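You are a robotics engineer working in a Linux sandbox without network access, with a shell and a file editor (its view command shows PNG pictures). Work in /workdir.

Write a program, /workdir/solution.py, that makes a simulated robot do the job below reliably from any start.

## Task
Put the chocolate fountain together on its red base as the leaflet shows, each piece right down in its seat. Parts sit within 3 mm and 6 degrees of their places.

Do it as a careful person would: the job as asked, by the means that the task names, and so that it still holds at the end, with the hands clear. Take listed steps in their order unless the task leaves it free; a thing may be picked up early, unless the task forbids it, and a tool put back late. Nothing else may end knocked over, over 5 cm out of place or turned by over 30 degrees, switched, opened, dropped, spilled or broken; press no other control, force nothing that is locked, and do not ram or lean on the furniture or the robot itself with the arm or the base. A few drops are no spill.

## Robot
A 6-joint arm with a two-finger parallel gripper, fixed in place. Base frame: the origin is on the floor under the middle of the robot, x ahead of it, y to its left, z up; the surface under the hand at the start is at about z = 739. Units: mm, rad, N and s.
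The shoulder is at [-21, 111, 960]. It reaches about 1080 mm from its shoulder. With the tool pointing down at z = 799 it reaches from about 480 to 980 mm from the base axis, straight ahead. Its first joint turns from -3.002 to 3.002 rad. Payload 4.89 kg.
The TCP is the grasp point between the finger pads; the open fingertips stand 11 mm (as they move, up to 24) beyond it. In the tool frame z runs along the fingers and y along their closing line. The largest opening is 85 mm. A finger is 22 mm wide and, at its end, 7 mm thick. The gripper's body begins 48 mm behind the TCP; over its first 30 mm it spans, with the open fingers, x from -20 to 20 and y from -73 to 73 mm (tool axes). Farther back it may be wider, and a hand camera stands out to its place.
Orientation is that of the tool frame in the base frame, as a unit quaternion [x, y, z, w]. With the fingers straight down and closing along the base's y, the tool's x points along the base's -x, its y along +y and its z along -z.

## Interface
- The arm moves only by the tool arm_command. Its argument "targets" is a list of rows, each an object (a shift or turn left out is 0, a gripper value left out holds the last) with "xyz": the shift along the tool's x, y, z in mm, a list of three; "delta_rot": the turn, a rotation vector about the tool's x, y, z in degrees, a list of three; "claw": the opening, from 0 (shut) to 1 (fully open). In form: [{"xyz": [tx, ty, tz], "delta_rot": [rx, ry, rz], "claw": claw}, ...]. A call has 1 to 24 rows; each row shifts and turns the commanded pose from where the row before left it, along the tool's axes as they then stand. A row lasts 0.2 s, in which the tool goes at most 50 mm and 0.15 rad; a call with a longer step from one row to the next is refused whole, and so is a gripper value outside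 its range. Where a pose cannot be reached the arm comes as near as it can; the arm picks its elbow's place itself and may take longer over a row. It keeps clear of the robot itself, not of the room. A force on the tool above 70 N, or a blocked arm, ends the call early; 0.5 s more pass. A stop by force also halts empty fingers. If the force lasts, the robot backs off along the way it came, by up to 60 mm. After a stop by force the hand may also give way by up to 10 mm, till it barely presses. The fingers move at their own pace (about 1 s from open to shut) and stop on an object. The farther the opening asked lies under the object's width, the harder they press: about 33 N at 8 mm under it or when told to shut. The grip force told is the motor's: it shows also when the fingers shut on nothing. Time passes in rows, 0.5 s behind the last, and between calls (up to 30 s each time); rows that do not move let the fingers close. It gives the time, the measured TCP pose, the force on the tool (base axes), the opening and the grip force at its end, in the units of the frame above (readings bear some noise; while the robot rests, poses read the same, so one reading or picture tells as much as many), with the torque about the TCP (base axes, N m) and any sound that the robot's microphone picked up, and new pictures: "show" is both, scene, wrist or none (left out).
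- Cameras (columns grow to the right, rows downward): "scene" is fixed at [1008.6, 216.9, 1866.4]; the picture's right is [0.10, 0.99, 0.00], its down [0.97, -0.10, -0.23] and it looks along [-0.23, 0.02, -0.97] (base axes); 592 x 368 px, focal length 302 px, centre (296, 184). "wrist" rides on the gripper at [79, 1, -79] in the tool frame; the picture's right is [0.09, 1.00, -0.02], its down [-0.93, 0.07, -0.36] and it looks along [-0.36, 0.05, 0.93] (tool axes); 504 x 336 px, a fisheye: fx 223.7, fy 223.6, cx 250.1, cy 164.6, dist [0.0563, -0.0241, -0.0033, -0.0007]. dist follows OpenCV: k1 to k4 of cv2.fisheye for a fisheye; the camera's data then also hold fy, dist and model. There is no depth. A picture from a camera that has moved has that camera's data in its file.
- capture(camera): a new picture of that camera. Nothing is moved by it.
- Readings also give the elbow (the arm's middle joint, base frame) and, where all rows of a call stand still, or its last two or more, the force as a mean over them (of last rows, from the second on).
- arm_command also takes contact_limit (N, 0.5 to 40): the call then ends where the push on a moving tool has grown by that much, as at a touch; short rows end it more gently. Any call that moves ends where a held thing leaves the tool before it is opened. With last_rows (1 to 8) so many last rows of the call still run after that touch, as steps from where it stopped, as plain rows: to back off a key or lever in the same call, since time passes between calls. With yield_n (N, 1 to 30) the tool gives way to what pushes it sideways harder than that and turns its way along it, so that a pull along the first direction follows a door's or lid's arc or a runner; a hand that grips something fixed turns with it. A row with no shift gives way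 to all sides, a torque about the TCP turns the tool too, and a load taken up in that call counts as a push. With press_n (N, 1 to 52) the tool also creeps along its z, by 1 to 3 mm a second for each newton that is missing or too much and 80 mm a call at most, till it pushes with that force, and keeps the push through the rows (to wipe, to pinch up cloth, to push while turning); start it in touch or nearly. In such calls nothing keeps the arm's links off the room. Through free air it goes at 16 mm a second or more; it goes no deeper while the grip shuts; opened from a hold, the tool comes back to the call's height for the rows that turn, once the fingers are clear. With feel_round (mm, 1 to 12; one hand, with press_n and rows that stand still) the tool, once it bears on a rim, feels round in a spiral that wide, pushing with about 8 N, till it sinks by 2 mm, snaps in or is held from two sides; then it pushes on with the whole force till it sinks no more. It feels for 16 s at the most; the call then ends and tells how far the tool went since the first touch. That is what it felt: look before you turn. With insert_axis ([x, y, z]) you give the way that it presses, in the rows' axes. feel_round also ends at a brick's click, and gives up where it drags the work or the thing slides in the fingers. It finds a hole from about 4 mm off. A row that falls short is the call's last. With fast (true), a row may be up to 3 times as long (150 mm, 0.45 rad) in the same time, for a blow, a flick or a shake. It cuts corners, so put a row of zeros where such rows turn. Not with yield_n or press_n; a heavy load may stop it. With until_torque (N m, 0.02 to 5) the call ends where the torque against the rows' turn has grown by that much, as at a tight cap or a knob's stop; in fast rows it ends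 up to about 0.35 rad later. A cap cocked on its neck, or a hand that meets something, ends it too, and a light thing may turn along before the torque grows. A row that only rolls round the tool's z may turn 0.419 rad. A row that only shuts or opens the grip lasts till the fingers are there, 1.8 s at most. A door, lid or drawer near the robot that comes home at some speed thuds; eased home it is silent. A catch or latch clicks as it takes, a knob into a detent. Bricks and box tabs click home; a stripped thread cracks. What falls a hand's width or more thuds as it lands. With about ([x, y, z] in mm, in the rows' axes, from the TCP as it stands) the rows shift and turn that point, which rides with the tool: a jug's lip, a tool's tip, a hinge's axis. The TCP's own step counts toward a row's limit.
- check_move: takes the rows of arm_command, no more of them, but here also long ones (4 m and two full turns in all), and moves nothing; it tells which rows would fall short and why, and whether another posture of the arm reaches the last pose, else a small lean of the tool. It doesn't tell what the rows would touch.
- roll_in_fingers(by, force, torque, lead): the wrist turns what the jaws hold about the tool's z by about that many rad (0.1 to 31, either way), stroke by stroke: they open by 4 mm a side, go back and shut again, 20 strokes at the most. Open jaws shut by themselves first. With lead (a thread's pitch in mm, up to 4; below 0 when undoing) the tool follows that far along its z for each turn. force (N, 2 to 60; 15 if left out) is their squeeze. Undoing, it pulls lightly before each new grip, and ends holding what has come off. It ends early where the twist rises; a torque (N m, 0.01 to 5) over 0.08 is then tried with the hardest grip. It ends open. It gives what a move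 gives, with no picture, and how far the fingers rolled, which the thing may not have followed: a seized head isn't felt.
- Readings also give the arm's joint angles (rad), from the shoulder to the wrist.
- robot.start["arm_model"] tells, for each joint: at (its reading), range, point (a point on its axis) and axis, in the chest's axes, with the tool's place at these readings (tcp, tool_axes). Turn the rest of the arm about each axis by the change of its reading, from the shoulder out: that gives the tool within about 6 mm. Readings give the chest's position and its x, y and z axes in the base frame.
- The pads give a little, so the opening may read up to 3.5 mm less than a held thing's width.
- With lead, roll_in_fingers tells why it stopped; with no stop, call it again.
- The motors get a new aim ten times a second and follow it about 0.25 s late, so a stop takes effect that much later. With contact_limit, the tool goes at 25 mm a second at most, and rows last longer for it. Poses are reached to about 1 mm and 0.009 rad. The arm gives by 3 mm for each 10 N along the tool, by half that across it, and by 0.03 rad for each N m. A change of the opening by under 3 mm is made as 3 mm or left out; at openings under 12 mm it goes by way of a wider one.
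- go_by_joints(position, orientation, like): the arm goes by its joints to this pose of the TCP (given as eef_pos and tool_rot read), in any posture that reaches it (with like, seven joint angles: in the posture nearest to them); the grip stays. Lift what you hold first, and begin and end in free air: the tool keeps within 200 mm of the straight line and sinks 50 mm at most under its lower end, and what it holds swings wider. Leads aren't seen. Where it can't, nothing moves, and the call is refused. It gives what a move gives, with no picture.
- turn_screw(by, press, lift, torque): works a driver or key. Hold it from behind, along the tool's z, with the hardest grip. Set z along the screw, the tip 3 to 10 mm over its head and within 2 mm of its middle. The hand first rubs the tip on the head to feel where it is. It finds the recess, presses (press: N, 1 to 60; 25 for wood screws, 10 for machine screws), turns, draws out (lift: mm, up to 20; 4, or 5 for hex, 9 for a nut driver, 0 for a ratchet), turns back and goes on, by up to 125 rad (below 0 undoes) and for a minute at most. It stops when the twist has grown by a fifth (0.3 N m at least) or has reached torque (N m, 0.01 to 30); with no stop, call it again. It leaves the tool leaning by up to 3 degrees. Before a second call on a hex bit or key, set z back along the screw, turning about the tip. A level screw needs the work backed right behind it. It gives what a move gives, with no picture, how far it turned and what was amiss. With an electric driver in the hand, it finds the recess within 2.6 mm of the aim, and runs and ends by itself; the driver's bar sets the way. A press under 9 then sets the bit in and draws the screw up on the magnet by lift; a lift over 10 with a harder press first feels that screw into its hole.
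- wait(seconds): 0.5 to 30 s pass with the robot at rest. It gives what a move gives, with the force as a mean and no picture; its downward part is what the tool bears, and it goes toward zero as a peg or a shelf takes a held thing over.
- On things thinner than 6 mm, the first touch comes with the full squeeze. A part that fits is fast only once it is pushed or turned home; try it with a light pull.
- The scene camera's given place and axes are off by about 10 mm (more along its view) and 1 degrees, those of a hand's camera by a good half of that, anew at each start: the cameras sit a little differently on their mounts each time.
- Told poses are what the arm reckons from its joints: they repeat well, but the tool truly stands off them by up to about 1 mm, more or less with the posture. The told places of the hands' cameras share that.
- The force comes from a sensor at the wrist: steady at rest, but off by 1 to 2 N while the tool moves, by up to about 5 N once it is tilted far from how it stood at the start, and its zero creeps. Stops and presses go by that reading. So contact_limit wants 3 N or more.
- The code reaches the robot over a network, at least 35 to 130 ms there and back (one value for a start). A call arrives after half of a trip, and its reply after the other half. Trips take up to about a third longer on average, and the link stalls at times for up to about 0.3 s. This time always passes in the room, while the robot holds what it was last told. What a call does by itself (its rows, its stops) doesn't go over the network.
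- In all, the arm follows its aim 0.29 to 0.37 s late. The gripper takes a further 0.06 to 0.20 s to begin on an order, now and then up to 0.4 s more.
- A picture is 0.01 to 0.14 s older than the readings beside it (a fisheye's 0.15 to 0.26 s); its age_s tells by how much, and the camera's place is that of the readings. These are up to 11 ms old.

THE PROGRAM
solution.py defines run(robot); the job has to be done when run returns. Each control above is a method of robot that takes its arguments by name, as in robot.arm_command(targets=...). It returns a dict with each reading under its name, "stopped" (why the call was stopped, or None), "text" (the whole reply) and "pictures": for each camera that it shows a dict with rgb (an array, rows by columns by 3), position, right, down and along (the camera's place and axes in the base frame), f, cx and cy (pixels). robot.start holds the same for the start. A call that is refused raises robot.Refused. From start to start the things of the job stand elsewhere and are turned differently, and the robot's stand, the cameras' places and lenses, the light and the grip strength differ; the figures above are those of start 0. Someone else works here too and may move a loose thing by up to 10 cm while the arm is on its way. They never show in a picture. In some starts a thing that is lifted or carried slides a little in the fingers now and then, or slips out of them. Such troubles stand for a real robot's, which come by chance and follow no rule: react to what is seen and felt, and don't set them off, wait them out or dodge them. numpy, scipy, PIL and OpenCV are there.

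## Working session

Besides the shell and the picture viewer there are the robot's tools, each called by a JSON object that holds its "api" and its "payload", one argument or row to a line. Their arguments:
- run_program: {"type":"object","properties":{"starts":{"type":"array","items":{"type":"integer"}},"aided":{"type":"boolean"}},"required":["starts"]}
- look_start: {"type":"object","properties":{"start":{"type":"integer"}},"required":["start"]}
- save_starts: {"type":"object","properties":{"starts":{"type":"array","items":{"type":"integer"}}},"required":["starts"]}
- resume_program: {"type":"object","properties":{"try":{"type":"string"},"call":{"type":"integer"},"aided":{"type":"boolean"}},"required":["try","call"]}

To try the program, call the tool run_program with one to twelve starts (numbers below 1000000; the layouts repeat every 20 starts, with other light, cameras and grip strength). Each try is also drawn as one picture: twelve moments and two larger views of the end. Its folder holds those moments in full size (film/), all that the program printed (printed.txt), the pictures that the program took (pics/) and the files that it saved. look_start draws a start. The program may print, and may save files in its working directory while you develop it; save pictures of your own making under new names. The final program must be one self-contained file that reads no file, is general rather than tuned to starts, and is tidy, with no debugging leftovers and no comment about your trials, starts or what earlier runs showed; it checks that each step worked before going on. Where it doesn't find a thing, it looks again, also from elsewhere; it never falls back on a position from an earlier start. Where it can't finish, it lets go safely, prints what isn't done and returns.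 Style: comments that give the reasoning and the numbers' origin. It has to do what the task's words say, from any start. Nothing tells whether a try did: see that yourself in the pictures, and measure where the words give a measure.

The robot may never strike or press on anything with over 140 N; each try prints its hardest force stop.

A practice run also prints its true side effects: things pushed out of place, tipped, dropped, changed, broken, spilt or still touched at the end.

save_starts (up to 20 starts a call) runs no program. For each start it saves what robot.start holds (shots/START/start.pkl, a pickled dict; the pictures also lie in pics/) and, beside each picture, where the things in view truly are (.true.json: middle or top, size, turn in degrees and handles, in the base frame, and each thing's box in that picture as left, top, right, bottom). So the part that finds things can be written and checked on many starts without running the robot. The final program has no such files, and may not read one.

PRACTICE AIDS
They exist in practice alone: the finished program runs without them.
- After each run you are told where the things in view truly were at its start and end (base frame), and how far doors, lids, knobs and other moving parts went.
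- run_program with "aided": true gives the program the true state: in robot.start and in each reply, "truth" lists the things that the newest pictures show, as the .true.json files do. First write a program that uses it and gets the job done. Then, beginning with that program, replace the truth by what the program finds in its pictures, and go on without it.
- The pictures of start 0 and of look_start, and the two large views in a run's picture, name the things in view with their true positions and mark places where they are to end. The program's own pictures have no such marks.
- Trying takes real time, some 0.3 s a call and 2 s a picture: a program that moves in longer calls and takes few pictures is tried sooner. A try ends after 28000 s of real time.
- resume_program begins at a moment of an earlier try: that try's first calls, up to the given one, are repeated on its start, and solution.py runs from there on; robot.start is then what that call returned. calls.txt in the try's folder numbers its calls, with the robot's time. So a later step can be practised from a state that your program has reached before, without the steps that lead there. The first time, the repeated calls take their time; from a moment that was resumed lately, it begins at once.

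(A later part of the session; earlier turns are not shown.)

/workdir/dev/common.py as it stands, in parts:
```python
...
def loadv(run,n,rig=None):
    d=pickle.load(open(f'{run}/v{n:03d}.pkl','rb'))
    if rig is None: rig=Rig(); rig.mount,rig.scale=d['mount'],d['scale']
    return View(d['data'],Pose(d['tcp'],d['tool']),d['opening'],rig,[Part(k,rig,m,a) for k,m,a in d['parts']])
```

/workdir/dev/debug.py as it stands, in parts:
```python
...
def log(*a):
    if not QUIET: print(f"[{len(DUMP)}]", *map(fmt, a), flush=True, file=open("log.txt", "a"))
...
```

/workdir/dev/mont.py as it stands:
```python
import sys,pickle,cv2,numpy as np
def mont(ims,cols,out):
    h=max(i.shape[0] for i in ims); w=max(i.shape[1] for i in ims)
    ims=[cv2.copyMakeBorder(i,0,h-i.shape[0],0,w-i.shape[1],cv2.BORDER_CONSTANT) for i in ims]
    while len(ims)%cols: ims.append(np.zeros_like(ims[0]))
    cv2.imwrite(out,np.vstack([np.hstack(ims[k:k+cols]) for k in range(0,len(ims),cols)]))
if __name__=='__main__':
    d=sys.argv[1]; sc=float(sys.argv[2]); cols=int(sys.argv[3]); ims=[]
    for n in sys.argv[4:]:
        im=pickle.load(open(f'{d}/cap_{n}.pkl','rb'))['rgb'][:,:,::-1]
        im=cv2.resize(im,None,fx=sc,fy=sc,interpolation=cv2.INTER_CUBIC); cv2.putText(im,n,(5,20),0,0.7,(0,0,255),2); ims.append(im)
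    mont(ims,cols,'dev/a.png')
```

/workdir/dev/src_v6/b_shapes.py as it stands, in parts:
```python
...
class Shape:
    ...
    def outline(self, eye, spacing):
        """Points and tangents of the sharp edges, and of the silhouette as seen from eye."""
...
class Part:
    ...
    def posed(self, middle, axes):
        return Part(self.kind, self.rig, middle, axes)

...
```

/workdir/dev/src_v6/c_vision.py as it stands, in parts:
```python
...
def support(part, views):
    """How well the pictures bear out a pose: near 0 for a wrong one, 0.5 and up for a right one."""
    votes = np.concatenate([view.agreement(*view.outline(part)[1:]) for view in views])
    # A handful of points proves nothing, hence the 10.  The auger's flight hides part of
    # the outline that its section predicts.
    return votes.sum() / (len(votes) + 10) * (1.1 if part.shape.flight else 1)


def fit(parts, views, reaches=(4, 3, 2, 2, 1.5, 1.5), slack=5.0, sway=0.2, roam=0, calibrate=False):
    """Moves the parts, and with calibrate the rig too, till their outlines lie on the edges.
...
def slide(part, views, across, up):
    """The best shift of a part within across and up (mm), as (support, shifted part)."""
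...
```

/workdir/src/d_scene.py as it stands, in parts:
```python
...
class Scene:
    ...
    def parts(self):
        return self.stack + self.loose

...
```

```bash
cd /workdir && cat dev/build.sh dev/debug.py dev/common.py dev/ed.py dev/sum.sh; ls runs/028_start10208 | head -100 | tr '\n' ' '; echo; grep -n "fountain\|TROUBLE\|SEATED\|seen\|^pick" runs/028_start10208/log.txt | cut -c1-220 | head -80
```

```text
#!/bin/bash
# build.sh dev | final | FILE (dev plus that test harness)
cd /workdir
if [ "$1" = final ]; then cat src/*.py | grep -v '#DBG$' > solution.py; elif [ "$1" = dev ]; then cat src/*.py dev/debug.py > solution.py; else cat src/*.py dev/debug.py $1 > solution.py; fi
python3 -m py_compile solution.py && wc -l solution.py
import pickle, time, atexit
np.set_printoptions(suppress=True, linewidth=200, precision=1)
DUMP = []; TROUBLES = []
QUIET = False
def fmt(x):
    if isinstance(x, Part): return f"<{x.kind} foot {x.at(0).round(1)} tilt {np.degrees(x.tilt):.1f}@{np.degrees(azimuth_of(x.axis)):.0f}>"
    if isinstance(x, Pose): return f"<tcp {x.tcp.round(1)} lean {np.degrees(angle_between(x.tool[:,2],-UP)):.0f} az {np.degrees(azimuth_of(x.tool[:,1]))-90:.0f}>"
    if isinstance(x, (float, np.floating)): return f"{x:.2f}"
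    if isinstance(x, np.ndarray): return np.array2string(x, precision=2, suppress_small=True)
    return str(x)
def log(*a):
    if not QUIET: print(f"[{len(DUMP)}]", *map(fmt, a), flush=True, file=open("log.txt", "a"))
def dump(view):
    DUMP.append(1)
    pickle.dump(dict(data=view.data, tcp=view.pose.tcp, tool=view.pose.tool, opening=view.opening, mount=view.rig.mount, scale=view.rig.scale,
                     parts=[(p.kind, p.middle, p.axes) for p in view.parts]), open(f"v{len(DUMP):03d}.pkl", "wb"))
import sys,pickle,glob,json,time,os; sys.path.insert(0,'dev')
os.environ['OMP_NUM_THREADS']='1'; os.environ['OPENBLAS_NUM_THREADS']='1'
for f in sorted(glob.glob('src/[a-y]*.py')): exec(compile(open(f).read(),f,'exec'))
from mont import mont
np.set_printoptions(suppress=True,linewidth=200,precision=2)
short={'fountain motor base':'base','fountain basin':'basin','fountain auger':'auger','column piece':'column piece','large fountain tier':'large tier','medium fountain tier':'medium tier','small fountain tier':'small tier','fountain crown':'crown'}
def load(f,rig):
    d=pickle.load(open(f,'rb'))
    return View(d,Pose(np.array(d['eef']),Rotation.from_quat(d['rot']).as_matrix()),d['width'],rig)
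def overlay(v,parts,size=500,crop=True):
    pxs=[v.outline(p)[1] for p in parts]; px=np.vstack(pxs)
    if crop and len(px): lo=np.maximum(px.min(0)-12,0).astype(int); hi=(px.max(0)+12).astype(int)
    else: lo=np.array([0,0]); hi=np.array(v.rgb.shape[1::-1])
    S=size/(hi-lo).max()
    im=cv2.resize(v.data['rgb'][lo[1]:hi[1],lo[0]:hi[0],::-1],None,fx=S,fy=S,interpolation=cv2.INTER_CUBIC)
    for q in px: cv2.circle(im,tuple(np.round((q-lo+0.5)*S-0.5).astype(int)),1 if S>1.8 else 0,(0,255,0),-1)
    return im
exec(open('dev/debug.py').read())
np.set_printoptions(suppress=True,linewidth=200,precision=2)
def loadv(run,n,rig=None):
    d=pickle.load(open(f'{run}/v{n:03d}.pkl','rb'))
    if rig is None: rig=Rig(); rig.mount,rig.scale=d['mount'],d['scale']
    return View(d['data'],Pose(d['tcp'],d['tool']),d['opening'],rig,[Part(k,rig,m,a) for k,m,a in d['parts']])
def sub(f,a,b,n=1):
    s=open(f).read(); assert s.count(a)==n,(f,a,s.count(a)); open(f,'w').write(s.replace(a,b))
def between(f,a,b,new):
    s=open(f).read(); i=s.index(a); j=s.index(b,i) if b else len(s); open(f,'w').write(s[:i]+new+s[j:])
A,B,C,D,E,F,G=['src/'+n+'.py' for n in 'a_base b_shapes c_vision d_scene e_arm f_plan g_job'.split()]
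#!/bin/bash
# short digest of runs
for d in "$@"; do echo "== $d"; python3 - $d <<'P'
import sys,re
L=open(sys.argv[1]+'/log.txt').read().splitlines(); out=[]; cur=''
num=lambda s:[float(x) for x in re.findall(r'-?\d+\.?\d*',s)]
for l in L:
    n=l[1:l.index(']')]; t=l[l.index(']')+1:].strip()
    if t.startswith('pick'): cur=f"[{n}] {t[6:9]} gap{num(t)[-1]:.0f} lean{num(t)[-3]:.0f}"; push=0
    elif t.startswith('stage'):
        v=num(t)
        if v[-1]>4 and 'True' in t and not push: cur+=f' drag{v[-1]:.0f}'; push=1
        if 'False' in t: cur+=f' ({v[-4]:.1f},{v[-3]:.1f})@{v[-2]:.1f}'
    elif t.startswith('firm'): cur+=' '+t
    elif t.startswith('held'):
        v=num(t)
        if v[0]<0.5 or max(map(abs,v[1:4]))>1.8 or max(map(abs,v[4:7]))>2.5: cur+=f' [{n} held {v[0]} d{v[1]:.1f},{v[2]:.1f},{v[3]:.1f} r{v[5]:.0f}]'
    elif t.startswith('SEATED'): v=num(t); print(cur,f'=> {v[3]:.1f},{v[4]:.1f},{v[5]:.1f} tilt {v[6]:.1f}'); cur=''
    elif t.startswith('TROUBLE') or t.startswith('put down'): print(cur,f'[{n}]',t[:90]); cur=''
    elif t.startswith('track') and num(t)[-2]<0.35: print(f'[{n}]',t[:90])
print(cur)
P
done
calls.txt film film.png log.txt pics printed.txt scene.pkl solution.py start.pkl v001.pkl v002.pkl v003.pkl v004.pkl v005.pkl v006.pkl v007.pkl v008.pkl v009.pkl v010.pkl v011.pkl v012.pkl v013.pkl v014.pkl v015.pkl v016.pkl v017.pkl v018.pkl v019.pkl v020.pkl v021.pkl v022.pkl v023.pkl v024.pkl v025.pkl v026.pkl v027.pkl v028.pkl v029.pkl v030.pkl v031.pkl v032.pkl v033.pkl v034.pkl v035.pkl v036.pkl v037.pkl v038.pkl v039.pkl v040.pkl v041.pkl v042.pkl v043.pkl v044.pkl v045.pkl v046.pkl v047.pkl v048.pkl v049.pkl v050.pkl v051.pkl v052.pkl v053.pkl v054.pkl v055.pkl v056.pkl v057.pkl v058.pkl v059.pkl v060.pkl v061.pkl v062.pkl v063.pkl v064.pkl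 v065.pkl v066.pkl v067.pkl v068.pkl 
37:[13]   seen <basin foot [ 615.4 -222.9  744.6] tilt 0.3@97> 0.63
38:[14]   seen <basin foot [ 615.5 -222.8  744.4] tilt 0.2@106> 0.73
39:[15]   seen <basin foot [ 615.5 -222.7  744.4] tilt 0.1@80> 0.83
43:[18]   fountain base 0.45 [-2.68 -0.37  0.  ]
44:[18]   seen <base foot [714.5 132.9 748.9] tilt 0.7@41> 0.47
74:[34] SEATED? basin [-0.59  0.43 -4.53] [-0.58  0.46 -4.53] 0.08 t 179.20
75:[34] TROUBLE the basin is not right down in its seat
76:[39]   fountain base 0.49 [ 0.84  0.84 -0.  ]
87:[44]   seen <basin foot [714.7 133.8 803.7] tilt 0.1@133> 0.67
88:[45]   seen <basin foot [714.7 133.8 803.8] tilt 0.1@144> 0.75
89:[46]   seen <basin foot [714.8 133.9 803.7] tilt 0.1@158> 0.81
98:[52] SEATED? basin [ 0.65  0.88 -4.3 ] [ 0.7   0.88 -4.3 ] 0.15 t 253.70
99:[52] TROUBLE the basin is not right down in its seat
100:[57]   fountain base 0.57 [ 0.27 -0.84 -0.  ]
111:[62]   seen <basin foot [715.9 134.3 803.9] tilt 0.1@90> 0.69
112:[63]   seen <basin foot [716.  134.3 803.9] tilt 0.1@133> 0.73
113:[64]   seen <basin foot [716.1 134.3 803.9] tilt 0.1@150> 0.81
119:[68] SEATED? basin [ 0.05  1.15 -4.29] [ 0.08  1.16 -4.29] 0.09 t 320.90
120:[68] TROUBLE the basin is not right down in its seat
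```

```bash
cd /workdir && cat runs/028_start12250/log.txt | grep -v "cand" | cut -c1-230 | sed -n 20,200p
```

```text
[18]   seen <base foot [683.2 159.5 759.6] tilt 0.2@-174> 0.57
[18]  stage 31.00 nudge [0. 0. 0.] 25 arrived True off [-0.66 -1.21 31.33] push 0.00
[19]   held 0.78 d [ 0.03  0.38 -0.03] rot [-0.09  0.07  0.04] <basin foot [682.2 158.7 848.1] tilt 0.1@-1> w 37.60 F [-0.59, 0.15, -2.14]
[19]  stage 14.00 nudge [0. 0. 0.] 25 arrived True off [-0.16 -0.24 14.45] push 0.30
[20]   held 0.79 d [ 0.05 -0.36 -0.07] rot [ 0.02 -0.03 -0.01] <basin foot [682.8 158.8 831. ] tilt 0.1@-5> w 37.60 F [-0.54, 0.14, -2.09]
[20]   stopped: row 17: the force on the tool changed b <tcp [678.4 156.4 850. ] lean 25 az 33> short [ 0.03  0.47 -4.59] F [-0.2, 0.8, -0.8]
[20]  stage -5 nudge [0. 0. 0.] 6.20 arrived False off [-0.09 -0.4  -0.41] push 1.40
[21]   held 0.80 d [-0.07  0.08 -0.07] rot [ 0.06  0.19 -0.03] <basin foot [682.9 159.2 816.3] tilt 0.2@6> w 37.60 F [-0.18, 0.6, -0.53]
[23]   released <basin foot [682.9 159.2 816.3] tilt 0.2@6> -> 0.76 <basin foot [682.9 159.1 816.3] tilt 0.2@14>
[23] SEATED? basin [-0.05 -0.38 -0.32] [ 0.01 -0.36 -0.32] 0.19 t 128.60
[24] pick <auger foot [555.7 144.6 758.3] tilt 0.1@18> <tcp [547.8 144.5 884.1] lean 42 az 1> gap 32.54
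[25]   seen <auger foot [555.8 144.8 758.3] tilt 0.0@-95> 0.69
[26]   seen <auger foot [555.9 144.8 758.3] tilt 0.1@-139> 0.68
[27]   seen <auger foot [556.2 144.8 758.3] tilt 0.1@-159> 0.65
[28]   held 0.64 d [-0.35 -0.66 -0.02] rot [ 0.14 -0.11 -0.12] <auger foot [556.1 144.6 758.6] tilt 0.1@-139> w 17.90 F [-0.31, 1.08, -0.65]
[29]   held 0.62 d [-5.45  0.21 -0.34] rot [-0.08 -2.79  0.07] <auger foot [525.5 140.2 832. ] tilt 3.3@175> w 17.90 F [-0.14, 1.5, -1.14]
[30]   held 0.48 d [ 18.41  -0.1  -21.24] rot [-0.21 15.25  0.1 ] <auger foot [655.9 152.6 930. ] tilt 15.5@12> w 17.90 F [-0.27, 0.67, -0.72]
[30]   fountain basin 0.51 [0.88 0.27 0.  ]
[30]   seen <basin foot [683.  159.2 816.3] tilt 0.1@2> 0.49
[30]  stage 37 nudge [0. 0. 0.] 25 arrived True off [ 3.57  0.05 47.99] push 22.00
[31]   held 0.41 d [ 21.52   0.19 -18.51] rot [-0.21 16.21  0.09] <auger foot [659.8 153.1 866. ] tilt 14.9@13> w 17.90 F [3.64, 2.63, 21.15]
[31]   stopped: row 10: the force on the tool changed b <tcp [670.4 157.  985.8] lean 62 az 13> short [ -5.42  -1.46 -14.71] F [-0.2, 1.2, -0.5]
[31]  stage 20 nudge [0. 0. 0.] 25 arrived False off [-14.17  -2.64  33.37] push 0.30
[32]   held 0.45 d [ 23.64  -1.07 -12.85] rot [ 0.09  9.94 -0.58] <auger foot [647.3 150.1 844.7] tilt 19.1@14> w 17.90 F [-0.08, 1.39, -0.48]
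[32]  stage 20 nudge [1.5 0.  0. ] 25 arrived True off [ 1.89 -0.83 20.89] push 0.60
[33]   held 0.51 d [  0.35   0.93 -26.88] rot [-0.03  8.89  0.13] <auger foot [658.9 153.6 850. ] tilt 8.8@12> w 17.90 F [-1.02, 1.4, -0.66]
[33]   stopped: row 17: the force on the tool changed b <tcp [663.2 154.2 979.2] lean 84 az 13> short [ 1.2   0.12 -8.08] F [-0.1, 1.4, 0.7]
[33]  stage -5 nudge [0. 0. 0.] 6.20 arrived False off [-16.59  -3.49  15.84] push 1.50
[34]   held 0.42 d [-0.01 -0.22 -0.21] rot [-0.   -0.01  0.06] <auger foot [667.8 155.6 841.5] tilt 5.6@11> w 17.90 F [-0.1, 1.36, -0.02]
[34]   stopped: row 8: the force on the tool changed by <tcp [667.8 155.1 976.7] lean 90 az 13> short [  0.58   0.12 -19.48] F [-0.5, 2.1, 0.8]
[34]  stage -5 nudge [1.5 0.  0. ] 6.20 arrived False off [ 2.38 -0.17 14.68] push 1.60
[35]   held 0.46 d [ -3.79   0.35 -32.04] rot [-0.06 13.87  0.14] <auger foot [655.6 151.8 843.9] tilt 13.5@14> w 17.90 F [-0.43, 1.85, 0.11]
[35]   stopped: row 24: the force on the tool changed b <tcp [677.  159.5 970.9] lean 101 az 13> short [ -9.51  -2.97 -15.85] F [-0.4, 2.1, 0.1]
[35]  stage -5 nudge [0.75 1.3  0.  ] 6.20 arrived False off [ 3.36  3.05 12.3 ] push 0.90
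[35]   stopped:  <tcp [679.1 160.6 970.2] lean 101 az 13> short [ -2.1  -1.1 -23.6] F [2.7, 1.7, 16.2]
[35]  firm 11.63
[36]   held 0.35 d [-14.05  -0.91 -34.2 ] rot [-0.15 15.3  -0.22] <auger foot [655.2 154.6 844.5] tilt 18.5@13> w 17.90 F [2.9, 1.87, 16.23]
[36]   stopped:  <tcp [692.5 166.  983.8] lean 104 az 12> short [-24.89  -8.84 -11.39] F [-1.1, 1.8, -0.9]
[36]   stopped:  <tcp [695.7 167.7 983.2] lean 105 az 12> short [-11.28  -4.51 -11.17] F [-0.5, 1.5, 2.8]
[36]  stage -5 nudge [-0.75  1.3   0.  ] 6.20 arrived False off [-4.7   4.61 30.66] push 3.60
[37]   held 0.50 d [-19.79   1.04 -42.93] rot [ 0.37 16.12  0.71] <auger foot [634.2 155.4 864.6] tilt 31.1@10> w 17.90 F [-0.25, 1.55, 2.95]
[37]   stopped:  <tcp [ 710.6  172.4 1005.9] lean 109 az 11> short [-27.52 -10.27  -9.85] F [-0.1, 2.0, -0.3]
[37]   stopped:  <tcp [ 715.7  175.  1005.8] lean 110 az 11> short [-11.52  -5.06  -9.29] F [-0.5, 1.8, -0.1]
[37]  stage -5 nudge [-1.5  0.   0. ] 6.20 arrived False off [-20.24   6.07  56.57] push 0.70
[38]   held 0.55 d [ 0.02 -0.13  0.01] rot [-0.23  0.03 -0.23] <auger foot [664.4 165.2 882.3] tilt 26.1@10> w 17.90 F [-0.59, 1.87, -0.12]
[38]   stopped:  <tcp [ 715.8  175.3 1010.3] lean 110 az 11> short [-30.55 -14.16   7.12] F [-0.4, 1.2, -0.8]
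[38]   stopped:  <tcp [ 720.7  175.4 1010. ] lean 111 az 10> short [-12.36  -3.55 -10.22] F [-0.2, 1.8, -0.3]
[38]  stage -5 nudge [-0.75 -1.3   0.  ] 6.20 arrived False off [-12.6    8.18  59.57] push 0.50
[39]   held 0.43 d [0.04 0.03 0.04] rot [-0.08 -0.09 -0.08] <auger foot [672.2 167.4 885.2] tilt 24.6@9> w 17.90 F [-0.25, 2.03, -0.42]
[39]   stopped:  <tcp [ 720.4  175.4 1014.1] lean 112 az 10> short [-33.87 -14.78   7.46] F [0.1, 1.7, -0.7]
[39]   stopped:  <tcp [ 723.6  176.3 1013.8] lean 112 az 10> short [-11.75  -4.63 -11.69] F [0.0, 1.4, -0.6]
[39]  stage -5 nudge [ 0.75 -1.3   0.  ] 6.20 arrived False off [-6.95  9.35 62.32] push 0.20
[40]   held 0.43 d [-0.04  0.11 -0.03] rot [0.07 0.15 0.07] <auger foot [677.5 168.7 888. ] tilt 23.6@9> w 17.90 F [0.3, 1.42, -0.46]
[40]   stopped:  <tcp [ 723.6  176.2 1017.5] lean 112 az 10> short [-38.64 -14.84   6.79] F [0.9, 1.7, 0.0]
[40]   stopped:  <tcp [ 724.4  176.8 1017.6] lean 112 az 10> short [-10.54  -4.33 -13.22] F [0.5, 1.4, -0.4]
[40]  stage -5 nudge [0. 0. 0.] 26.20 arrived False off [-5.92 10.37 66.  ] push 0.40
[41]   held 0.53 d [-0.04  0.27 -0.04] rot [0.44 0.06 0.43] <auger foot [678.5 169.8 891.6] tilt 23.5@7> w 17.90 F [0.47, 1.39, -0.45]
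[41]   stopped:  <tcp [ 724.5  176.8 1022.3] lean 113 az 10> short [-38.38 -14.33   5.98] F [0.3, 1.9, -0.6]
[41]   stopped:  <tcp [ 725.7  176.4 1022.1] lean 113 az 10> short [-10.96  -3.25 -14.05] F [-0.6, 2.7, -0.8]
[41]  stage -5 nudge [1.5 0.  0. ] 26.20 arrived False off [-3.22 10.03 70.  ] push 0.00
[42]   held 0.53 d [-0.04 -0.06 -0.05] rot [-0.15  0.01 -0.14] <auger foot [681.3 169.2 895.7] tilt 22.9@8> w 17.90 F [-0.77, 2.52, -0.75]
[42]   stopped:  <tcp [ 725.9  176.3 1026.2] lean 113 az 10> short [-43.04 -14.14   6.  ] F [-0.3, 1.2, -0.6]
[42]   stopped:  <tcp [ 728.7  177.3 1023.2] lean 114 az 9> short [-13.17  -4.42 -12.34] F [0.1, 2.2, -0.2]
[42]  stage -5 nudge [0.75 1.3  0.  ] 26.20 arrived False off [ 1.43 12.24 70.47] push 0.60
[43]   held 0.57 d [-0.04  0.05 -0.03] rot [0.06 0.04 0.06] <auger foot [685.8 171.5 896.1] tilt 22.1@6> w 17.90 F [-0.11, 2.1, -0.18]
[43]   stopped:  <tcp [ 728.7  177.6 1027.9] lean 114 az 9> short [-45.21 -14.65   5.17] F [-0.1, 2.3, 0.2]
[43]   stopped:  <tcp [ 732.   179.2 1024.6] lean 115 az 8> short [-14.92  -5.35 -12.84] F [0.7, 1.7, -0.4]
[43]  stage -5 nudge [-0.75  1.3   0.  ] 26.20 arrived False off [ 6.19 15.2  71.34] push 0.40
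[44]   held 0.46 d [0.03 0.26 0.04] rot [ 0.29 -0.15  0.28] <auger foot [690.9 174.1 896.9] tilt 21.2@5> w 17.90 F [0.08, 1.65, -0.21]
[44]   stopped:  <tcp [ 731.6  178.4 1029.2] lean 115 az 9> short [-49.88 -16.23   4.8 ] F [1.0, 1.2, -0.8]
[44]   stopped:  <tcp [ 734.4  180.4 1025.7] lean 115 az 8> short [-15.53  -6.15 -13.39] F [0.0, 2.3, -0.3]
[44]  stage -5 nudge [-1.5  0.   0. ] 26.20 arrived False off [ 9.53 16.53 72.14] push 0.50
[45]   held 0.55 d [ 0.02 -0.17  0.01] rot [-0.33 -0.05 -0.32] <auger foot [694.2 175.5 897.8] tilt 20.8@6> w 17.90 F [-0.01, 2.12, -0.22]
[45]   stopped:  <tcp [ 733.9  179.9 1030.5] lean 115 az 8> short [-55.21 -21.04   4.76] F [0.7, 2.7, -0.2]
[45]   stopped:  <tcp [ 735.5  180.8 1027.8] lean 116 az 8> short [-15.41  -6.17 -15.5 ] F [-0.1, 2.1, -0.6]
[45]  stage -5 nudge [-0.75 -1.3   0.  ] 26.20 arrived False off [11.87 17.74 73.82] push 0.20
[46]   held 0.53 d [-0.04  0.08 -0.05] rot [0.12 0.13 0.12] <auger foot [696.3 177.  899.5] tilt 20.3@4> w 17.90 F [-0.06, 1.98, -0.44]
[46]   stopped:  <tcp [ 735.7  181.4 1031.5] lean 116 az 8> short [-55.77 -22.16   4.57] F [0.5, 2.7, -0.1]
[46]   stopped: row 15: the arm was blocked; the comman <tcp [ 737.1  181.6 1030.7] lean 116 az 8> short [-15.78  -5.91 -18.22] F [-0.1, 2.6, 0.2]
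[46]  stage -5 nudge [ 0.75 -1.3   0.  ] 26.20 arrived False off [14.91 18.39 76.29] push 1.00
[47]   held 0.50 d [-0.02  0.12 -0.02] rot [0.16 0.02 0.15] <auger foot [699.2 177.6 901.8] tilt 19.7@4> w 17.90 F [0.03, 2.57, 0.53]
[47]   stopped:  <tcp [ 736.4  181.7 1035.3] lean 117 az 8> short [-54.35 -20.84   4.04] F [0.6, 2.2, -0.6]
[47]   stopped:  <tcp [ 737.8  182.3 1033.5] lean 117 az 8> short [-15.71  -6.08 -18.58] F [0.3, 2.6, -0.6]
[47]  stage -5 nudge [3. 0. 0.] 26.20 arrived False off [16.45 19.86 78.82] push 0.20
[48]   held 0.48 d [-0.02  0.04 -0.01] rot [-0.03 -0.13 -0.04] <auger foot [701.  179.1 904.5] tilt 19.1@3> w 17.90 F [0.36, 2.38, -0.43]
[48]   stopped:  <tcp [ 737.3  182.3 1037. ] lean 117 az 8> short [-57.9  -20.47   4.58] F [-0.1, 1.3, -1.0]
[48]   stopped:  <tcp [ 737.3  182.3 1037. ] lean 117 az 8> short [-15.1   -5.34 -21.48] F [-0.2, 1.3, -1.1]
[48]  stage -5 nudge [2.3  1.93 0.  ] 26.20 arrived False off [17.25 19.39 81.97] push -0.30
[49]   held 0.55 d [-0.06 -0.03 -0.06] rot [-0.02  0.24 -0.01] <auger foot [701.7 178.6 907.6] tilt 18.8@4> w 17.90 F [-0.12, 1.28, -1.1]
[49]   stopped:  <tcp [ 736.9  182.4 1040.9] lean 117 az 7> short [-59.73 -19.57   3.82] F [0.2, 1.9, 0.0]
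[49]   stopped:  <tcp [ 736.9  182.4 1040.9] lean 117 az 7> short [-15.41  -5.05 -22.27] F [0.4, 1.8, -0.3]
[49]  stage -5 nudge [0.52 2.95 0.  ] 26.20 arrived False off [16.75 19.67 85.9 ] push 0.50
[50]   held 0.53 d [0.02 0.01 0.01] rot [-0.08 -0.17 -0.08] <auger foot [701.4 178.9 911.5] tilt 18.6@4> w 17.90 F [0.34, 1.98, -0.17]
[50]   stopped:  <tcp [ 736.4  182.6 1044.7] lean 118 az 7> short [-60.86 -20.34   3.74] F [0.1, 2.0, 0.2]
[50]   stopped:  <tcp [ 736.6  182.5 1044.5] lean 118 az 7> short [-15.91  -5.15 -23.04] F [0.1, 1.7, -0.2]
[50]  stage -5 nudge [-1.5  2.6  0. ] 26.20 arrived False off [17.36 20.5  89.23] push 0.60
[51]   held 0.52 d [-0.06  0.15 -0.06] rot [ 0.11 -0.01  0.1 ] <auger foot [701.9 179.8 914.8] tilt 18.2@3> w 17.90 F [0.14, 1.88, 0.02]
[51]   stopped:  <tcp [ 735.5  182.6 1048.5] lean 118 az 7> short [-61.21 -21.71   4.11] F [0.7, 1.9, 0.0]
[51]   stopped:  <tcp [ 736.2  182.3 1048. ] lean 118 az 7> short [-16.    -5.13 -22.96] F [0.7, 1.7, -0.4]
[51]  stage -5 nudge [-2.82  1.03  0.  ] 26.20 arrived False off [17.81 20.17 92.51] push 0.40
[52]   held 0.48 d [-0.02  0.1  -0.02] rot [0.14 0.06 0.14] <auger foot [702.4 179.5 918.2] tilt 17.9@3> w 17.90 F [0.65, 1.78, -0.48]
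[52]   stopped:  <tcp [ 735.3  181.3 1052.3] lean 118 az 7> short [-61.15 -22.11   4.36] F [0.5, 2.1, 0.0]
[52]   stopped:  <tcp [ 735.8  182.1 1051.5] lean 118 az 7> short [-15.47  -6.21 -23.12] F [0.2, 1.9, -0.2]
[52]  stage -5 nudge [-2.82 -1.03  0.  ] 26.20 arrived False off [17.37 20.06 96.02] push 0.60
[53]   held 0.54 d [-0.06 -0.08 -0.06] rot [-0.21  0.18 -0.2 ] <auger foot [702.  179.3 921.7] tilt 18.0@3> w 17.90 F [0.16, 2.01, -0.13]
[53]   stopped:  <tcp [ 735.1  181.5 1056.2] lean 118 az 7> short [-59.89 -24.51   3.47] F [0.4, 2.2, -0.6]
[53]   stopped:  <tcp [ 735.1  181.7 1055.3] lean 118 az 7> short [-14.23  -6.01 -23.24] F [0.6, 2.1, -0.2]
[53]  stage -5 nudge [-1.5 -2.6  0. ] 26.20 arrived False off [17.48 20.5  99.6 ] push 0.60
[54]   held 0.49 d [0.06 0.12 0.06] rot [ 0.15 -0.27  0.14] <auger foot [702.1 179.8 925.2] tilt 17.4@1> w 17.90 F [0.51, 2.09, -0.42]
[54]   stopped:  <tcp [ 734.9  181.5 1060.1] lean 119 az 7> short [-57.16 -24.4    2.96] F [0.5, 2.1, -0.2]
[54]   stopped:  <tcp [ 737.   181.1 1052.2] lean 119 az 7> short [-15.55  -5.34 -16.91] F [0.0, 2.6, -0.1]
[54]  stage -5 nudge [ 0.52 -2.95  0.  ] 26.20 arrived False off [20.08 19.14 96.33] push 0.70
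[55]   held 0.53 d [-0.12  0.   -0.12] rot [-0.04  0.29 -0.03] <auger foot [704.6 178.2 922.1] tilt 17.4@3> w 17.90 F [-0.02, 2.55, -0.11]
[55]   stopped:  <tcp [ 736.1  180.7 1056.8] lean 119 az 6> short [-57.07 -22.73   2.9 ] F [0.3, 2.5, -0.4]
[55]   stopped:  <tcp [ 737.1  181.1 1055.5] lean 119 az 6> short [-14.69  -5.84 -23.22] F [0.6, 2.8, 0.0]
[55]  stage -5 nudge [ 2.3  -1.93  0.  ] 26.20 arrived False off [20.91 19.97 99.44] push 0.80
[56]   held 0.51 d [-0.02  0.07 -0.02] rot [ 0.05 -0.02  0.05] <auger foot [705.3 179.3 925.3] tilt 17.0@1> w 17.90 F [0.47, 2.65, -0.18]
[56] TROUBLE the auger does not go into its seat
[56] put down <tcp [548.4 144.  884. ] lean 42 az 1> <auger foot [414.2 142.9 885.6] tilt 93.9@-0>
[57]   held 0.44 d [-0.   -0.01 -0.01] rot [-0.01 -0.02 -0.01] <auger foot [414.1 142.  955.7] tilt 94.0@-0> w 17.90 F [0.28, 2.11, -0.84]
[59]   released <auger foot [415.  142.6 874.7] tilt 93.5@-0> -> -0.07 <auger foot [414.6 146.5 878.4] tilt 93.3@-1>
[64]   fountain basin 0.52 [19.65  1.37  0.  ]
[67]    there? <auger foot [415.  142.6 874.7] tilt 93.5@-0> 0.12 1 [ 1.13 -1.97  1.79]
[67]   stock <column piece foot [871.9 -26.7 746.1] tilt 3.9@173>
[67]   stock <column piece foot [642.4 532.  758. ] tilt 5.8@63>
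[67]   stock <column piece foot [795.3  21.9 759.2] tilt 2.0@143>
[67]   stock <crown foot [ 862.1 -135.8  747.7] tilt 4.2@-52>
[67]   stock <auger foot [409.1 128.  758.4] tilt 84.8@5>
[67]   stock <small tier foot [667.7 -25.4 758.9] tilt 0.8@-78>
[67]   stock <large tier foot [556.4 436.5 758.9] tilt 0.5@74>
[67]   stock <medium tier foot [730.1 385.3 757.4] tilt 2.0@92>
[68] pick <auger foot [409.1 128.  758.4] tilt 84.8@5> <tcp [527.3 138.4 787. ] lean 17 az 5> gap 8.52
[69]   seen <auger foot [409.4 128.5 755. ] tilt 83.5@5> 0.75
[70]   seen <auger foot [409.5 128.5 755.3] tilt 83.8@5> 0.74
[71]   seen <auger foot [409.7 128.6 756. ] tilt 84.1@5> 0.74
[71]   stopped: row 6: the force on the tool changed by <tcp [527.  138.6 784.8] lean 16 az 5> short [ 0.   0.2 -4.8] F [0.2, 0.4, 0.3]
[72]   held 0.73 d [ 0.02  0.15 -0.08] rot [-0.01  0.14  0.01] <auger foot [409.7 128.8 756.1] tilt 84.3@5> w 18.40 F [-0.32, 0.39, -0.22]
[73]   held 0.72 d [-0.01 -0.35 -0.02] rot [ 0.04  0.05 -0.11] <auger foot [409.6 128.3 825.8] tilt 84.3@5> w 18.40 F [-0.41, -0.21, -0.62]
[74]   held 0.61 d [ 0.16  0.22 -0.18] rot [ 0.    0.08 -0.01] <auger foot [703.4 160.  926.1] tilt 0.6@133> w 18.40 F [-0.96, 2.29, -1.36]
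[74]   fountain basin 0.16 [-3.75  8.75  0.  ]
[74]   seen <basin foot [703.2 160.5 822.8] tilt 5.7@-6> 0.53
[74]  stage 37 nudge [0. 0. 0.] 25 arrived True off [-0.09  0.95 36.96] push 0.20
[75]   held 0.63 d [ 0.39 -0.23 -0.44] rot [-0.   0.2  0. ] <auger foot [703.5 160.8 869.1] tilt 0.1@-10> w 18.40 F [-0.76, 1.91, -1.11]
[75]  stage 20 nudge [0. 0. 0.] 25 arrived True off [-0.48 -0.49 20.06] push 1.20
[76]   held 0.63 d [-0.1 -0.1  0. ] rot [ 0.01  0.05 -0.03] <auger foot [703.6 159.9 852.1] tilt 0.2@10> w 18.40 F [-0.06, 1.31, -0.18]
[76]   stopped: row 14: the force on the tool changed b <tcp [686.5 156.1 960.7] lean 69 az 13> short [  0.3    0.53 -13.5 ] F [-0.3, 1.2, 0.3]
[76]  stage -5 nudge [0. 0. 0.] 7.20 arrived False off [-0.62 -0.58  8.45] push 1.70
[76]  firm -0.97
[77]   held 0.61 d [-8.21 -0.   -4.56] rot [ 0.02  1.58 -0.04] <auger foot [704.1 160.5 840.2] tilt 0.1@92> w 18.40 F [1.24, 1.92, 26.02]
[77]   stopped: row 4: the force on the tool changed by <tcp [686.9 156.2 950.3] lean 70 az 13> short [ -0.27  -0.04 -12.89] F [0.1, 2.3, 1.3]
[77]  stage -5 nudge [1.5 0.  0. ] 7.20 arrived False off [ 0.59 -0.54  7.68] push 2.70
[77]  firm -2.71
[78]   held 0.65 d [-9.11  0.84 -6.55] rot [-0.19  2.15  0.54] <auger foot [702.3 160.1 840.2] tilt 2.2@-3> w 17.90 F [1.29, 2.47, 23.24]
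[78]   stopped: row 4: the force on the tool changed by <tcp [684.9 157.7 939.3] lean 72 az 12> short [  0.39  -0.18 -13.34] F [-0.1, 1.2, 0.5]
[78]  stage -5 nudge [0.75 1.3  0.  ] 7.20 arrived False off [-0.83  1.09  8.1 ] push 1.90
[78]   stopped: row 13: the force on the tool changed b <tcp [685.1 157.8 936.8] lean 74 az 12> short [ -0.2  -0.1 -17.6] F [-0.8, 2.2, -0.6]
[78]  firm 6.17
[79]   held 0.54 d [ -0.5   -0.26 -10.72] rot [-0.01  8.54 -0.22] <auger foot [696.9 160.  842.4] tilt 7.5@15> w 17.90 F [-0.67, 2.14, -0.59]
[79]  stage -5 nudge [-0.75  1.3   0.  ] 7.20 arrived True off [-1.1   1.18 -4.92] push 0.70
[80]   held 0.47 d [1.09 1.17 4.31] rot [-0.04 -5.56  0.45] <auger foot [706.7 163.7 825.4] tilt 5.4@-163> w 17.90 F [-0.62, 1.84, -0.76]
[80]  stage -5 nudge [-1.5  0.   0. ] 7.20 arrived True off [-0.82 -0.88 -4.14] push 1.50
[81]   held 0.23 d [-0.1  -0.46  0.04] rot [ 0.03 -0.11 -0.13] <auger foot [703.4 159.1 828. ] tilt 0.6@158> w 17.90 F [2.99, 1.03, 0.28]
[81] TROUBLE the auger has turned in the fingers
[81] put down <tcp [ 723.  -197.9  856.2] lean 76 az 89> <auger foot [ 722.8 -179.1  759.6] tilt 0.0@-89>
[81] TROUBLE there is no clear way for the arm
[81] put down <tcp [ 723.  -197.9  856.2] lean 76 az 89> <auger foot [ 722.8 -179.1  759.6] tilt 0.0@-89>
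[81] TROUBLE there is no clear way for the arm
[81] put down <tcp [ 723.  -197.9  856.2] lean 76 az 89> <auger foot [ 722.8 -179.1  759.6] tilt 0.0@-89>
[81] TROUBLE there is no clear way for the arm
[81] put down <tcp [ 723.  -197.9  856.2] lean 76 az 89> <auger foot [ 722.8 -179.1  759.6] tilt 0.0@-89>
[81]   stopped: row 24: the force on the tool changed b <tcp [684.2 157.6 936.4] lean 75 az 12> short [ -1.6   -1.   -12.95] F [-0.4, 1.5, -0.4]
```

```bash
cd /workdir && grep -v cand runs/028_start10208/log.txt | cut -c1-200 | head -62; cat runs/028_start10208/printed.txt | head -60
```

```text
[11] rig [-4.63  0.5  -5.87 -0.44 -1.53  3.16] 1.0533
[11]   <base foot [715.5 132.9 743.8] tilt 0.2@-0> 0.86
[11]   <column piece foot [691.3 -43.4 743.9] tilt 0.3@96> 0.89
[11]   <column piece foot [ 839.3 -174.1  731.9] tilt 2.3@-50> 0.85
[11]   <column piece foot [877.7 478.8 749.7] tilt 90.8@1> 0.84
[11]   <crown foot [774.6 -72.  743.6] tilt 1.6@23> 0.83
[11]   <large tier foot [612.  437.1 743.6] tilt 0.0@-13> 0.74
[11]   <medium tier foot [758.2 355.1 743.5] tilt 0.1@-130> 0.71
[11]   <small tier foot [587.9 -59.5 743.9] tilt 0.4@48> 0.70
[11]   <basin foot [ 615.7 -223.5  744.4] tilt 0.7@83> 0.70
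[11]   <auger foot [573.4  60.9 739. ] tilt 0.1@-20> 0.65
[12] pick <basin foot [ 615.7 -223.5  744.4] tilt 0.7@83> <tcp [ 611.7 -220.1  778.3] lean 25 az -37> gap 60
[13]   seen <basin foot [ 615.4 -222.9  744.6] tilt 0.3@97> 0.63
[14]   seen <basin foot [ 615.5 -222.8  744.4] tilt 0.2@106> 0.73
[15]   seen <basin foot [ 615.5 -222.7  744.4] tilt 0.1@80> 0.83
[16]   held 0.76 d [ 0.21  0.36 -0.07] rot [-0.13  0.1   0.06] <basin foot [ 615.3 -222.2  744.4] tilt 0.2@8> w 39.90 F [-0.38, 0.61, 1.27]
[17]   held 0.74 d [ 0.13 -0.29 -0.2 ] rot [-0.04 -0.01  0.02] <basin foot [ 615.3 -222.8  814.6] tilt 0.1@-4> w 39.90 F [-0.05, 0.04, -1.3]
[18]   held 0.77 d [ 0.09 -0.13  0.25] rot [-0.01  0.08  0.01] <basin foot [716.4 132.9 903.5] tilt 0.2@-87> w 39.90 F [0.84, 0.51, -1.9]
[18]   fountain base 0.45 [-2.68 -0.37  0.  ]
[18]   seen <base foot [714.5 132.9 748.9] tilt 0.7@41> 0.47
[18]  stage 31.00 nudge [0. 0. 0.] 25 arrived True off [-1.2  -0.68 30.38] push 0.10
[19]   held 0.77 d [-0.26  0.29 -0.2 ] rot [-0.    0.03  0.  ] <basin foot [713.9 132.9 838.9] tilt 0.2@-80> w 39.90 F [0.1, 0.92, -1.75]
[19]  stage 14.00 nudge [0. 0. 0.] 25 arrived True off [ 0.25  0.44 14.15] push 0.30
[20]   held 0.77 d [-0.08 -0.24  0.16] rot [-0.    0.04  0.  ] <basin foot [715.5 133.6 822.3] tilt 0.3@64> w 39.90 F [0.62, 1.0, -1.46]
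[20]  stage -5 nudge [0. 0. 0.] 6.40 arrived True off [ 0.62 -0.13 -4.46] push 2.30
[21]   held 0.83 d [-0.06  0.23  0.05] rot [ 0.02  0.02 -0.01] <basin foot [715.8 133.5 803.7] tilt 0.2@20> w 39.90 F [0.28, 0.84, 0.32]
[21]  stage -5 nudge [1.5 0.  0. ] 6.40 arrived True off [ 0.8  -0.07 -3.83] push 2.50
[22]   held 0.76 d [ 0.15 -0.01 -0.26] rot [-0.12  0.43  0.06] <basin foot [715.6 133.2 804.5] tilt 0.4@-42> w 39.90 F [-3.14, 1.14, 0.36]
[22]  stage -5 nudge [0.75 1.3  0.  ] 6.40 arrived True off [ 1.17  0.6  -2.33] push 2.60
[23]   held 0.74 d [ 0.66 -0.02  0.01] rot [-0.31  1.18  0.15] <basin foot [715.7 133.9 805.5] tilt 0.9@9> w 39.90 F [-1.02, -1.33, 0.83]
[23]  stage -5 nudge [-0.75  1.3   0.  ] 6.40 arrived True off [-0.08  0.81 -3.44] push 2.60
[24]   held 0.80 d [ 0.26 -0.11 -0.12] rot [ 0.02  0.54 -0.01] <basin foot [714.8 134.1 804.8] tilt 0.5@44> w 39.90 F [1.4, -4.48, 0.72]
[24]  stage -5 nudge [-1.5  0.   0. ] 6.40 arrived True off [-1.53  0.37 -2.8 ] push 3.30
[25]   held 0.82 d [-0.63  0.17  0.69] rot [ 0.22 -0.58 -0.11] <basin foot [714.4 134.1 804.8] tilt 0.9@171> w 39.60 F [4.38, -2.76, 1.75]
[25]  stage -5 nudge [-0.75 -1.3   0.  ] 6.40 arrived True off [-0.49 -0.42 -4.6 ] push 2.60
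[26]   held 0.76 d [-0.53 -0.2  -0.14] rot [ 0.01  0.01 -0.01] <basin foot [715.1 132.9 804. ] tilt 0.1@-176> w 39.30 F [-1.22, 3.87, 0.98]
[26]  stage -5 nudge [ 0.75 -1.3   0.  ] 6.40 arrived True off [ 0.38 -0.59 -3.04] push 3.00
[27]   held 0.71 d [0.02 0.32 0.  ] rot [-0.18  0.54  0.09] <basin foot [715.4 133.1 805.2] tilt 0.7@-11> w 39.30 F [-4.27, 6.49, 1.12]
[27]  stage -5 nudge [0. 0. 0.] 26.40 arrived True off [ 0.36 -0.36 -2.58] push 2.10
[28]   held 0.78 d [ 0.19 -0.28  0.27] rot [-0.06  0.43  0.03] <basin foot [715.6 132.8 805.3] tilt 0.5@40> w 39.30 F [-2.02, 4.27, 0.0]
[28]  stage -5 nudge [1.5 0.  0. ] 26.40 arrived True off [ 1.04 -0.41 -3.62] push 2.80
[29]   held 0.66 d [ 0.15  0.25 -0.34] rot [-0.12  0.7   0.06] <basin foot [715.8 133.2 804.7] tilt 0.4@-13> w 39.30 F [-5.78, 1.92, 0.99]
[29]  stage -5 nudge [0.75 1.3  0.  ] 26.40 arrived True off [ 1.05  0.57 -2.86] push 3.10
[30]   held 0.65 d [ 0.18 -0.25  0.01] rot [ 0.02  0.73 -0.02] <basin foot [716.1 133.7 805.3] tilt 0.8@43> w 39.30 F [-6.12, -3.08, 1.15]
[30]  stage -5 nudge [-0.75  1.3   0.  ] 26.40 arrived True off [ 0.7  0.6 -2.6] push 3.00
[31]   held 0.67 d [-0.16  0.23 -0.01] rot [-0.03  0.1   0.02] <basin foot [715.8 134.3 805.6] tilt 0.2@151> w 39.30 F [1.45, -6.48, 1.29]
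[31]  stage -5 nudge [-1.5  0.   0. ] 26.40 arrived True off [-0.72  0.73 -1.81] push 2.70
[32]   held 0.48 d [-0.27 -0.1   0.33] rot [ 0.06 -0.52 -0.03] <basin foot [714.8 134.1 806.3] tilt 0.9@-160> w 39.30 F [9.56, -0.24, 0.78]
[34]   released <basin foot [714.8 134.1 806.3] tilt 0.9@-160> -> 0.79 <basin foot [714.5 133.8 803.7] tilt 0.1@62>
[34] SEATED? basin [-0.59  0.43 -4.53] [-0.58  0.46 -4.53] 0.08 t 179.20
[34] TROUBLE the basin is not right down in its seat
[39]   fountain base 0.49 [ 0.84  0.84 -0.  ]
[42]   stock <column piece foot [691.3 -43.4 743.9] tilt 0.3@96>
[42]   stock <column piece foot [ 839.3 -174.1  731.9] tilt 2.3@-50>
[42]   stock <column piece foot [877.7 478.8 749.7] tilt 90.8@1>
[42]   stock <crown foot [774.6 -72.  743.6] tilt 1.6@23>
[42]   stock <basin foot [714.5 133.8 803.7] tilt 0.1@62>
[42]   stock <large tier foot [612.  437.1 743.6] tilt 0.0@-13>
[42]   stock <medium tier foot [758.2 355.1 743.5] tilt 0.1@-130>
[42]   stock <small tier foot [587.9 -59.5 743.9] tilt 0.4@48>
[42]   stock <auger foot [573.4  60.9 739. ] tilt 0.1@-20>
[43] pick <basin foot [714.5 133.8 803.7] tilt 0.1@62> <tcp [709.5 134.2 837.6] lean 25 az -3> gap 7.32
Trouble: the basin is not right down in its seat.
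Trouble: the basin is not right down in its seat.
Trouble: the basin is not right down in its seat.
Not done: putting on the basin, putting on the auger, putting on the column piece, putting on the large tier, putting on the column piece, putting on the medium tier, putting on the column piece, putting on the small tier, putting on the crown, the last check.
```

```bash
cd /workdir && cat dev/ov.py; grep -h "fountain [a-z]* 0" runs/02[0-8]*/log.txt | awk '{print}' | python3 -c "
import sys,re
import numpy as np
rows=[]
for l in sys.stdin:
    k=l.split()[2]; v=[float(x) for x in re.findall(r'-?\d+\.?\d*',l[l.index(k):])]
    rows.append((k,v[0],np.hypot(v[1],v[2]),v[1],v[2]))
for k in('base','basin'):
    a=np.array([r[1:] for r in rows if r[0]==k]); print(k,len(a),'support pct',np.percentile(a[:,0],[1,10,50,90]),'shift',np.percentile(a[:,1],[10,50,90,95,99]))
    print(a[(a[:,1]>1.5)&(a[:,0]>0.35)].round(2))
"
```

```text
# ov.py RUN kind size cols n n n ... : overlay of the stored part of that kind (last one), or 'all' / 'none'
exec(open('dev/common.py').read())
run,kind,size,cols=sys.argv[1:5]; ims=[]
for n in map(int,sys.argv[5:]):
    v=loadv(run,n)
    if kind=='none': im=cv2.resize(v.data['rgb'][:,:,::-1],None,fx=int(size)/504,fy=int(size)/504,interpolation=cv2.INTER_CUBIC)
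    else: im=overlay(v,v.parts if kind=='all' else [p for p in v.parts if p.kind.startswith(kind)][-1:],int(size),kind!='all')
    cv2.putText(im,str(n),(5,20),0,0.7,(0,0,255),2); ims.append(im)
mont(ims,int(cols),'dev/a.png')
base 53 support pct [0.    0.12  0.54  0.666] shift [ 0.20021953  0.71175839  9.45507145 11.04915333 13.17187316]
[[ 0.53  5.64  5.07  2.46]
 [ 0.45  2.71 -2.68 -0.37]]
basin 488 support pct [0.21 0.53 0.73 0.81] shift [0.2017392  0.4736555  0.920489   1.0927264  1.76553075]
[[ 0.8   1.62 -1.55  0.48]
 [ 0.71  1.71 -1.71  0.09]
 [ 0.52 19.7  19.65  1.37]]
```

```bash
cd /workdir && cat > dev/t_ff.py <<'E'
exec(open('dev/common.py').read())
QUIET=True
import re
from multiprocessing import Pool
def one(run):
    out=[]
    try: L=open(run+'/log.txt').read().splitlines()
    except: return out
    for i,l in enumerate(L):
        if 'fountain base' in l and 'held' in L[i-1]:
            n=int(l[1:l.index(']')]); v=loadv(run,n); b=v.parts[0]
            _,now=slide(b,[v],15,0); fit([now],[v],slack=(5,5,.01),sway=1e-4)
            loc=b.posed(b.middle,b.axes); fit([loc],[v],(2,1.5,1.5),slack=(1,1,.01),sway=1e-4)
            out.append(f"{run} {n} pts {len(v.outline(b)[0])} before {support(b,[v]):.2f} now {support(now,[v]):.2f} {(now.middle-b.middle)[:2]} local {support(loc,[v]):.2f} {(loc.middle-b.middle)[:2]}")
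    return out
with Pool(4) as p:
    for o in p.imap(one,sorted(glob.glob('runs/02[0-8]*'))):
        for l in o: print(l)
E
python3 dev/t_ff.py; nproc; free -g
```

```text
runs/023_start81 18 pts 195 before 0.63 now 0.65 [0.26 0.5 ] local 0.65 [0.21 0.22]
runs/023_start82 18 pts 165 before 0.63 now 0.62 [-0.12 -0.04] local 0.63 [-0.08 -0.04]
runs/023_start83 18 pts 163 before 0.58 now 0.62 [0.5  0.41] local 0.61 [0.34 0.21]
runs/023_start85 18 pts 213 before 0.62 now 0.62 [ 0.09 -0.25] local 0.62 [ 0.14 -0.11]
runs/023_start86 18 pts 170 before 0.59 now 0.58 [-1.    0.12] local 0.58 [-0.32  0.03]
runs/023_start87 18 pts 136 before 0.56 now 0.59 [0.44 0.11] local 0.59 [0.36 0.11]
runs/023_start87 198 pts 0 before 0.00 now 0.00 [0. 0.] local 0.00 [0. 0.]
runs/023_start89 18 pts 208 before 0.64 now 0.67 [0.78 0.08] local 0.66 [0.68 0.06]
runs/023_start93 18 pts 194 before 0.60 now 0.60 [ 0.28 -0.09] local 0.60 [ 0.2  -0.09]
runs/024_start91 18 pts 145 before 0.51 now 0.51 [0.17 0.07] local 0.51 [0.14 0.05]
runs/024_start92 18 pts 140 before 0.62 now 0.62 [-0.03  0.33] local 0.62 [-0.01  0.27]
runs/024_start94 18 pts 128 before 0.52 now 0.54 [ 0.74 -0.16] local 0.55 [ 0.64 -0.14]
runs/024_start95 18 pts 175 before 0.62 now 0.67 [ 0.94 -0.08] local 0.67 [ 0.65 -0.15]
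runs/024_start96 18 pts 145 before 0.57 now 0.59 [0.41 0.14] local 0.58 [0.37 0.11]
runs/024_start97 18 pts 161 before 0.55 now 0.56 [0.44 0.07] local 0.56 [0.39 0.22]
runs/024_start98 18 pts 121 before 0.56 now 0.59 [0.15 0.29] local 0.59 [0.14 0.22]
runs/024_start99 18 pts 242 before 0.69 now 0.71 [0.66 0.17] local 0.71 [0.52 0.07]
runs/025_start100 18 pts 176 before 0.62 now 0.63 [ 0.18 -0.23] local 0.63 [ 0.18 -0.16]
runs/025_start100 201 pts 0 before 0.00 now 0.00 [0. 0.] local 0.00 [0. 0.]
runs/025_start101 18 pts 106 before 0.51 now 0.53 [ 0.11 -0.67] local 0.54 [ 0.22 -0.26]
runs/025_start102 18 pts 194 before 0.59 now 0.59 [-0.17 -0.32] local 0.59 [ 0.06 -0.12]
runs/025_start103 18 pts 166 before 0.67 now 0.69 [0.65 0.29] local 0.69 [0.31 0.01]
runs/025_start104 18 pts 102 before 0.49 now 0.54 [-0.07 -0.62] local 0.54 [ 0.04 -0.44]
runs/025_start105 18 pts 180 before 0.54 now 0.54 [-0.94 -0.35] local 0.54 [ 0.   -0.16]
runs/026_start106 18 pts 188 before 0.59 now 0.57 [-0.48  0.33] local 0.58 [0.26 0.38]
runs/026_start107 18 pts 187 before 0.62 now 0.63 [ 0.35 -0.46] local 0.62 [ 0.32 -0.28]
runs/026_start108 18 pts 3 before 0.04 now 0.16 [-1.25 -1.25] local 0.04 [0. 0.]
runs/026_start109 18 pts 106 before 0.46 now 0.45 [-0.72 -0.69] local 0.44 [-0.42 -0.46]
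runs/026_start110 18 pts 168 before 0.61 now 0.61 [0.41 0.17] local 0.61 [0.04 0.  ]
runs/026_start112 18 pts 100 before 0.49 now 0.43 [-1.35 -0.63] local 0.46 [-0.71 -0.36]
runs/028_start10208 18 pts 74 before 0.43 now 0.45 [-2.68 -0.37] local 0.44 [ 0.19 -0.24]
runs/028_start11229 18 pts 187 before 0.57 now 0.59 [0.67 0.21] local 0.60 [0.35 0.16]
runs/028_start12250 18 pts 153 before 0.57 now 0.55 [-0.9  -0.25] local 0.56 [-0.07 -0.01]
runs/028_start13271 18 pts 155 before 0.66 now 0.67 [0.13 0.01] local 0.67 [ 0.09 -0.01]
runs/028_start14292 18 pts 107 before 0.35 now 0.35 [ 0.22 -0.17] local 0.35 [0.16 0.07]
runs/028_start8166 18 pts 199 before 0.58 now 0.59 [ 0.46 -0.37] local 0.59 [0.56 0.17]
2
               total        used        free      shared  buff/cache   available
Mem:               3           0           3           0           0           3
Swap:              0           0           0
```

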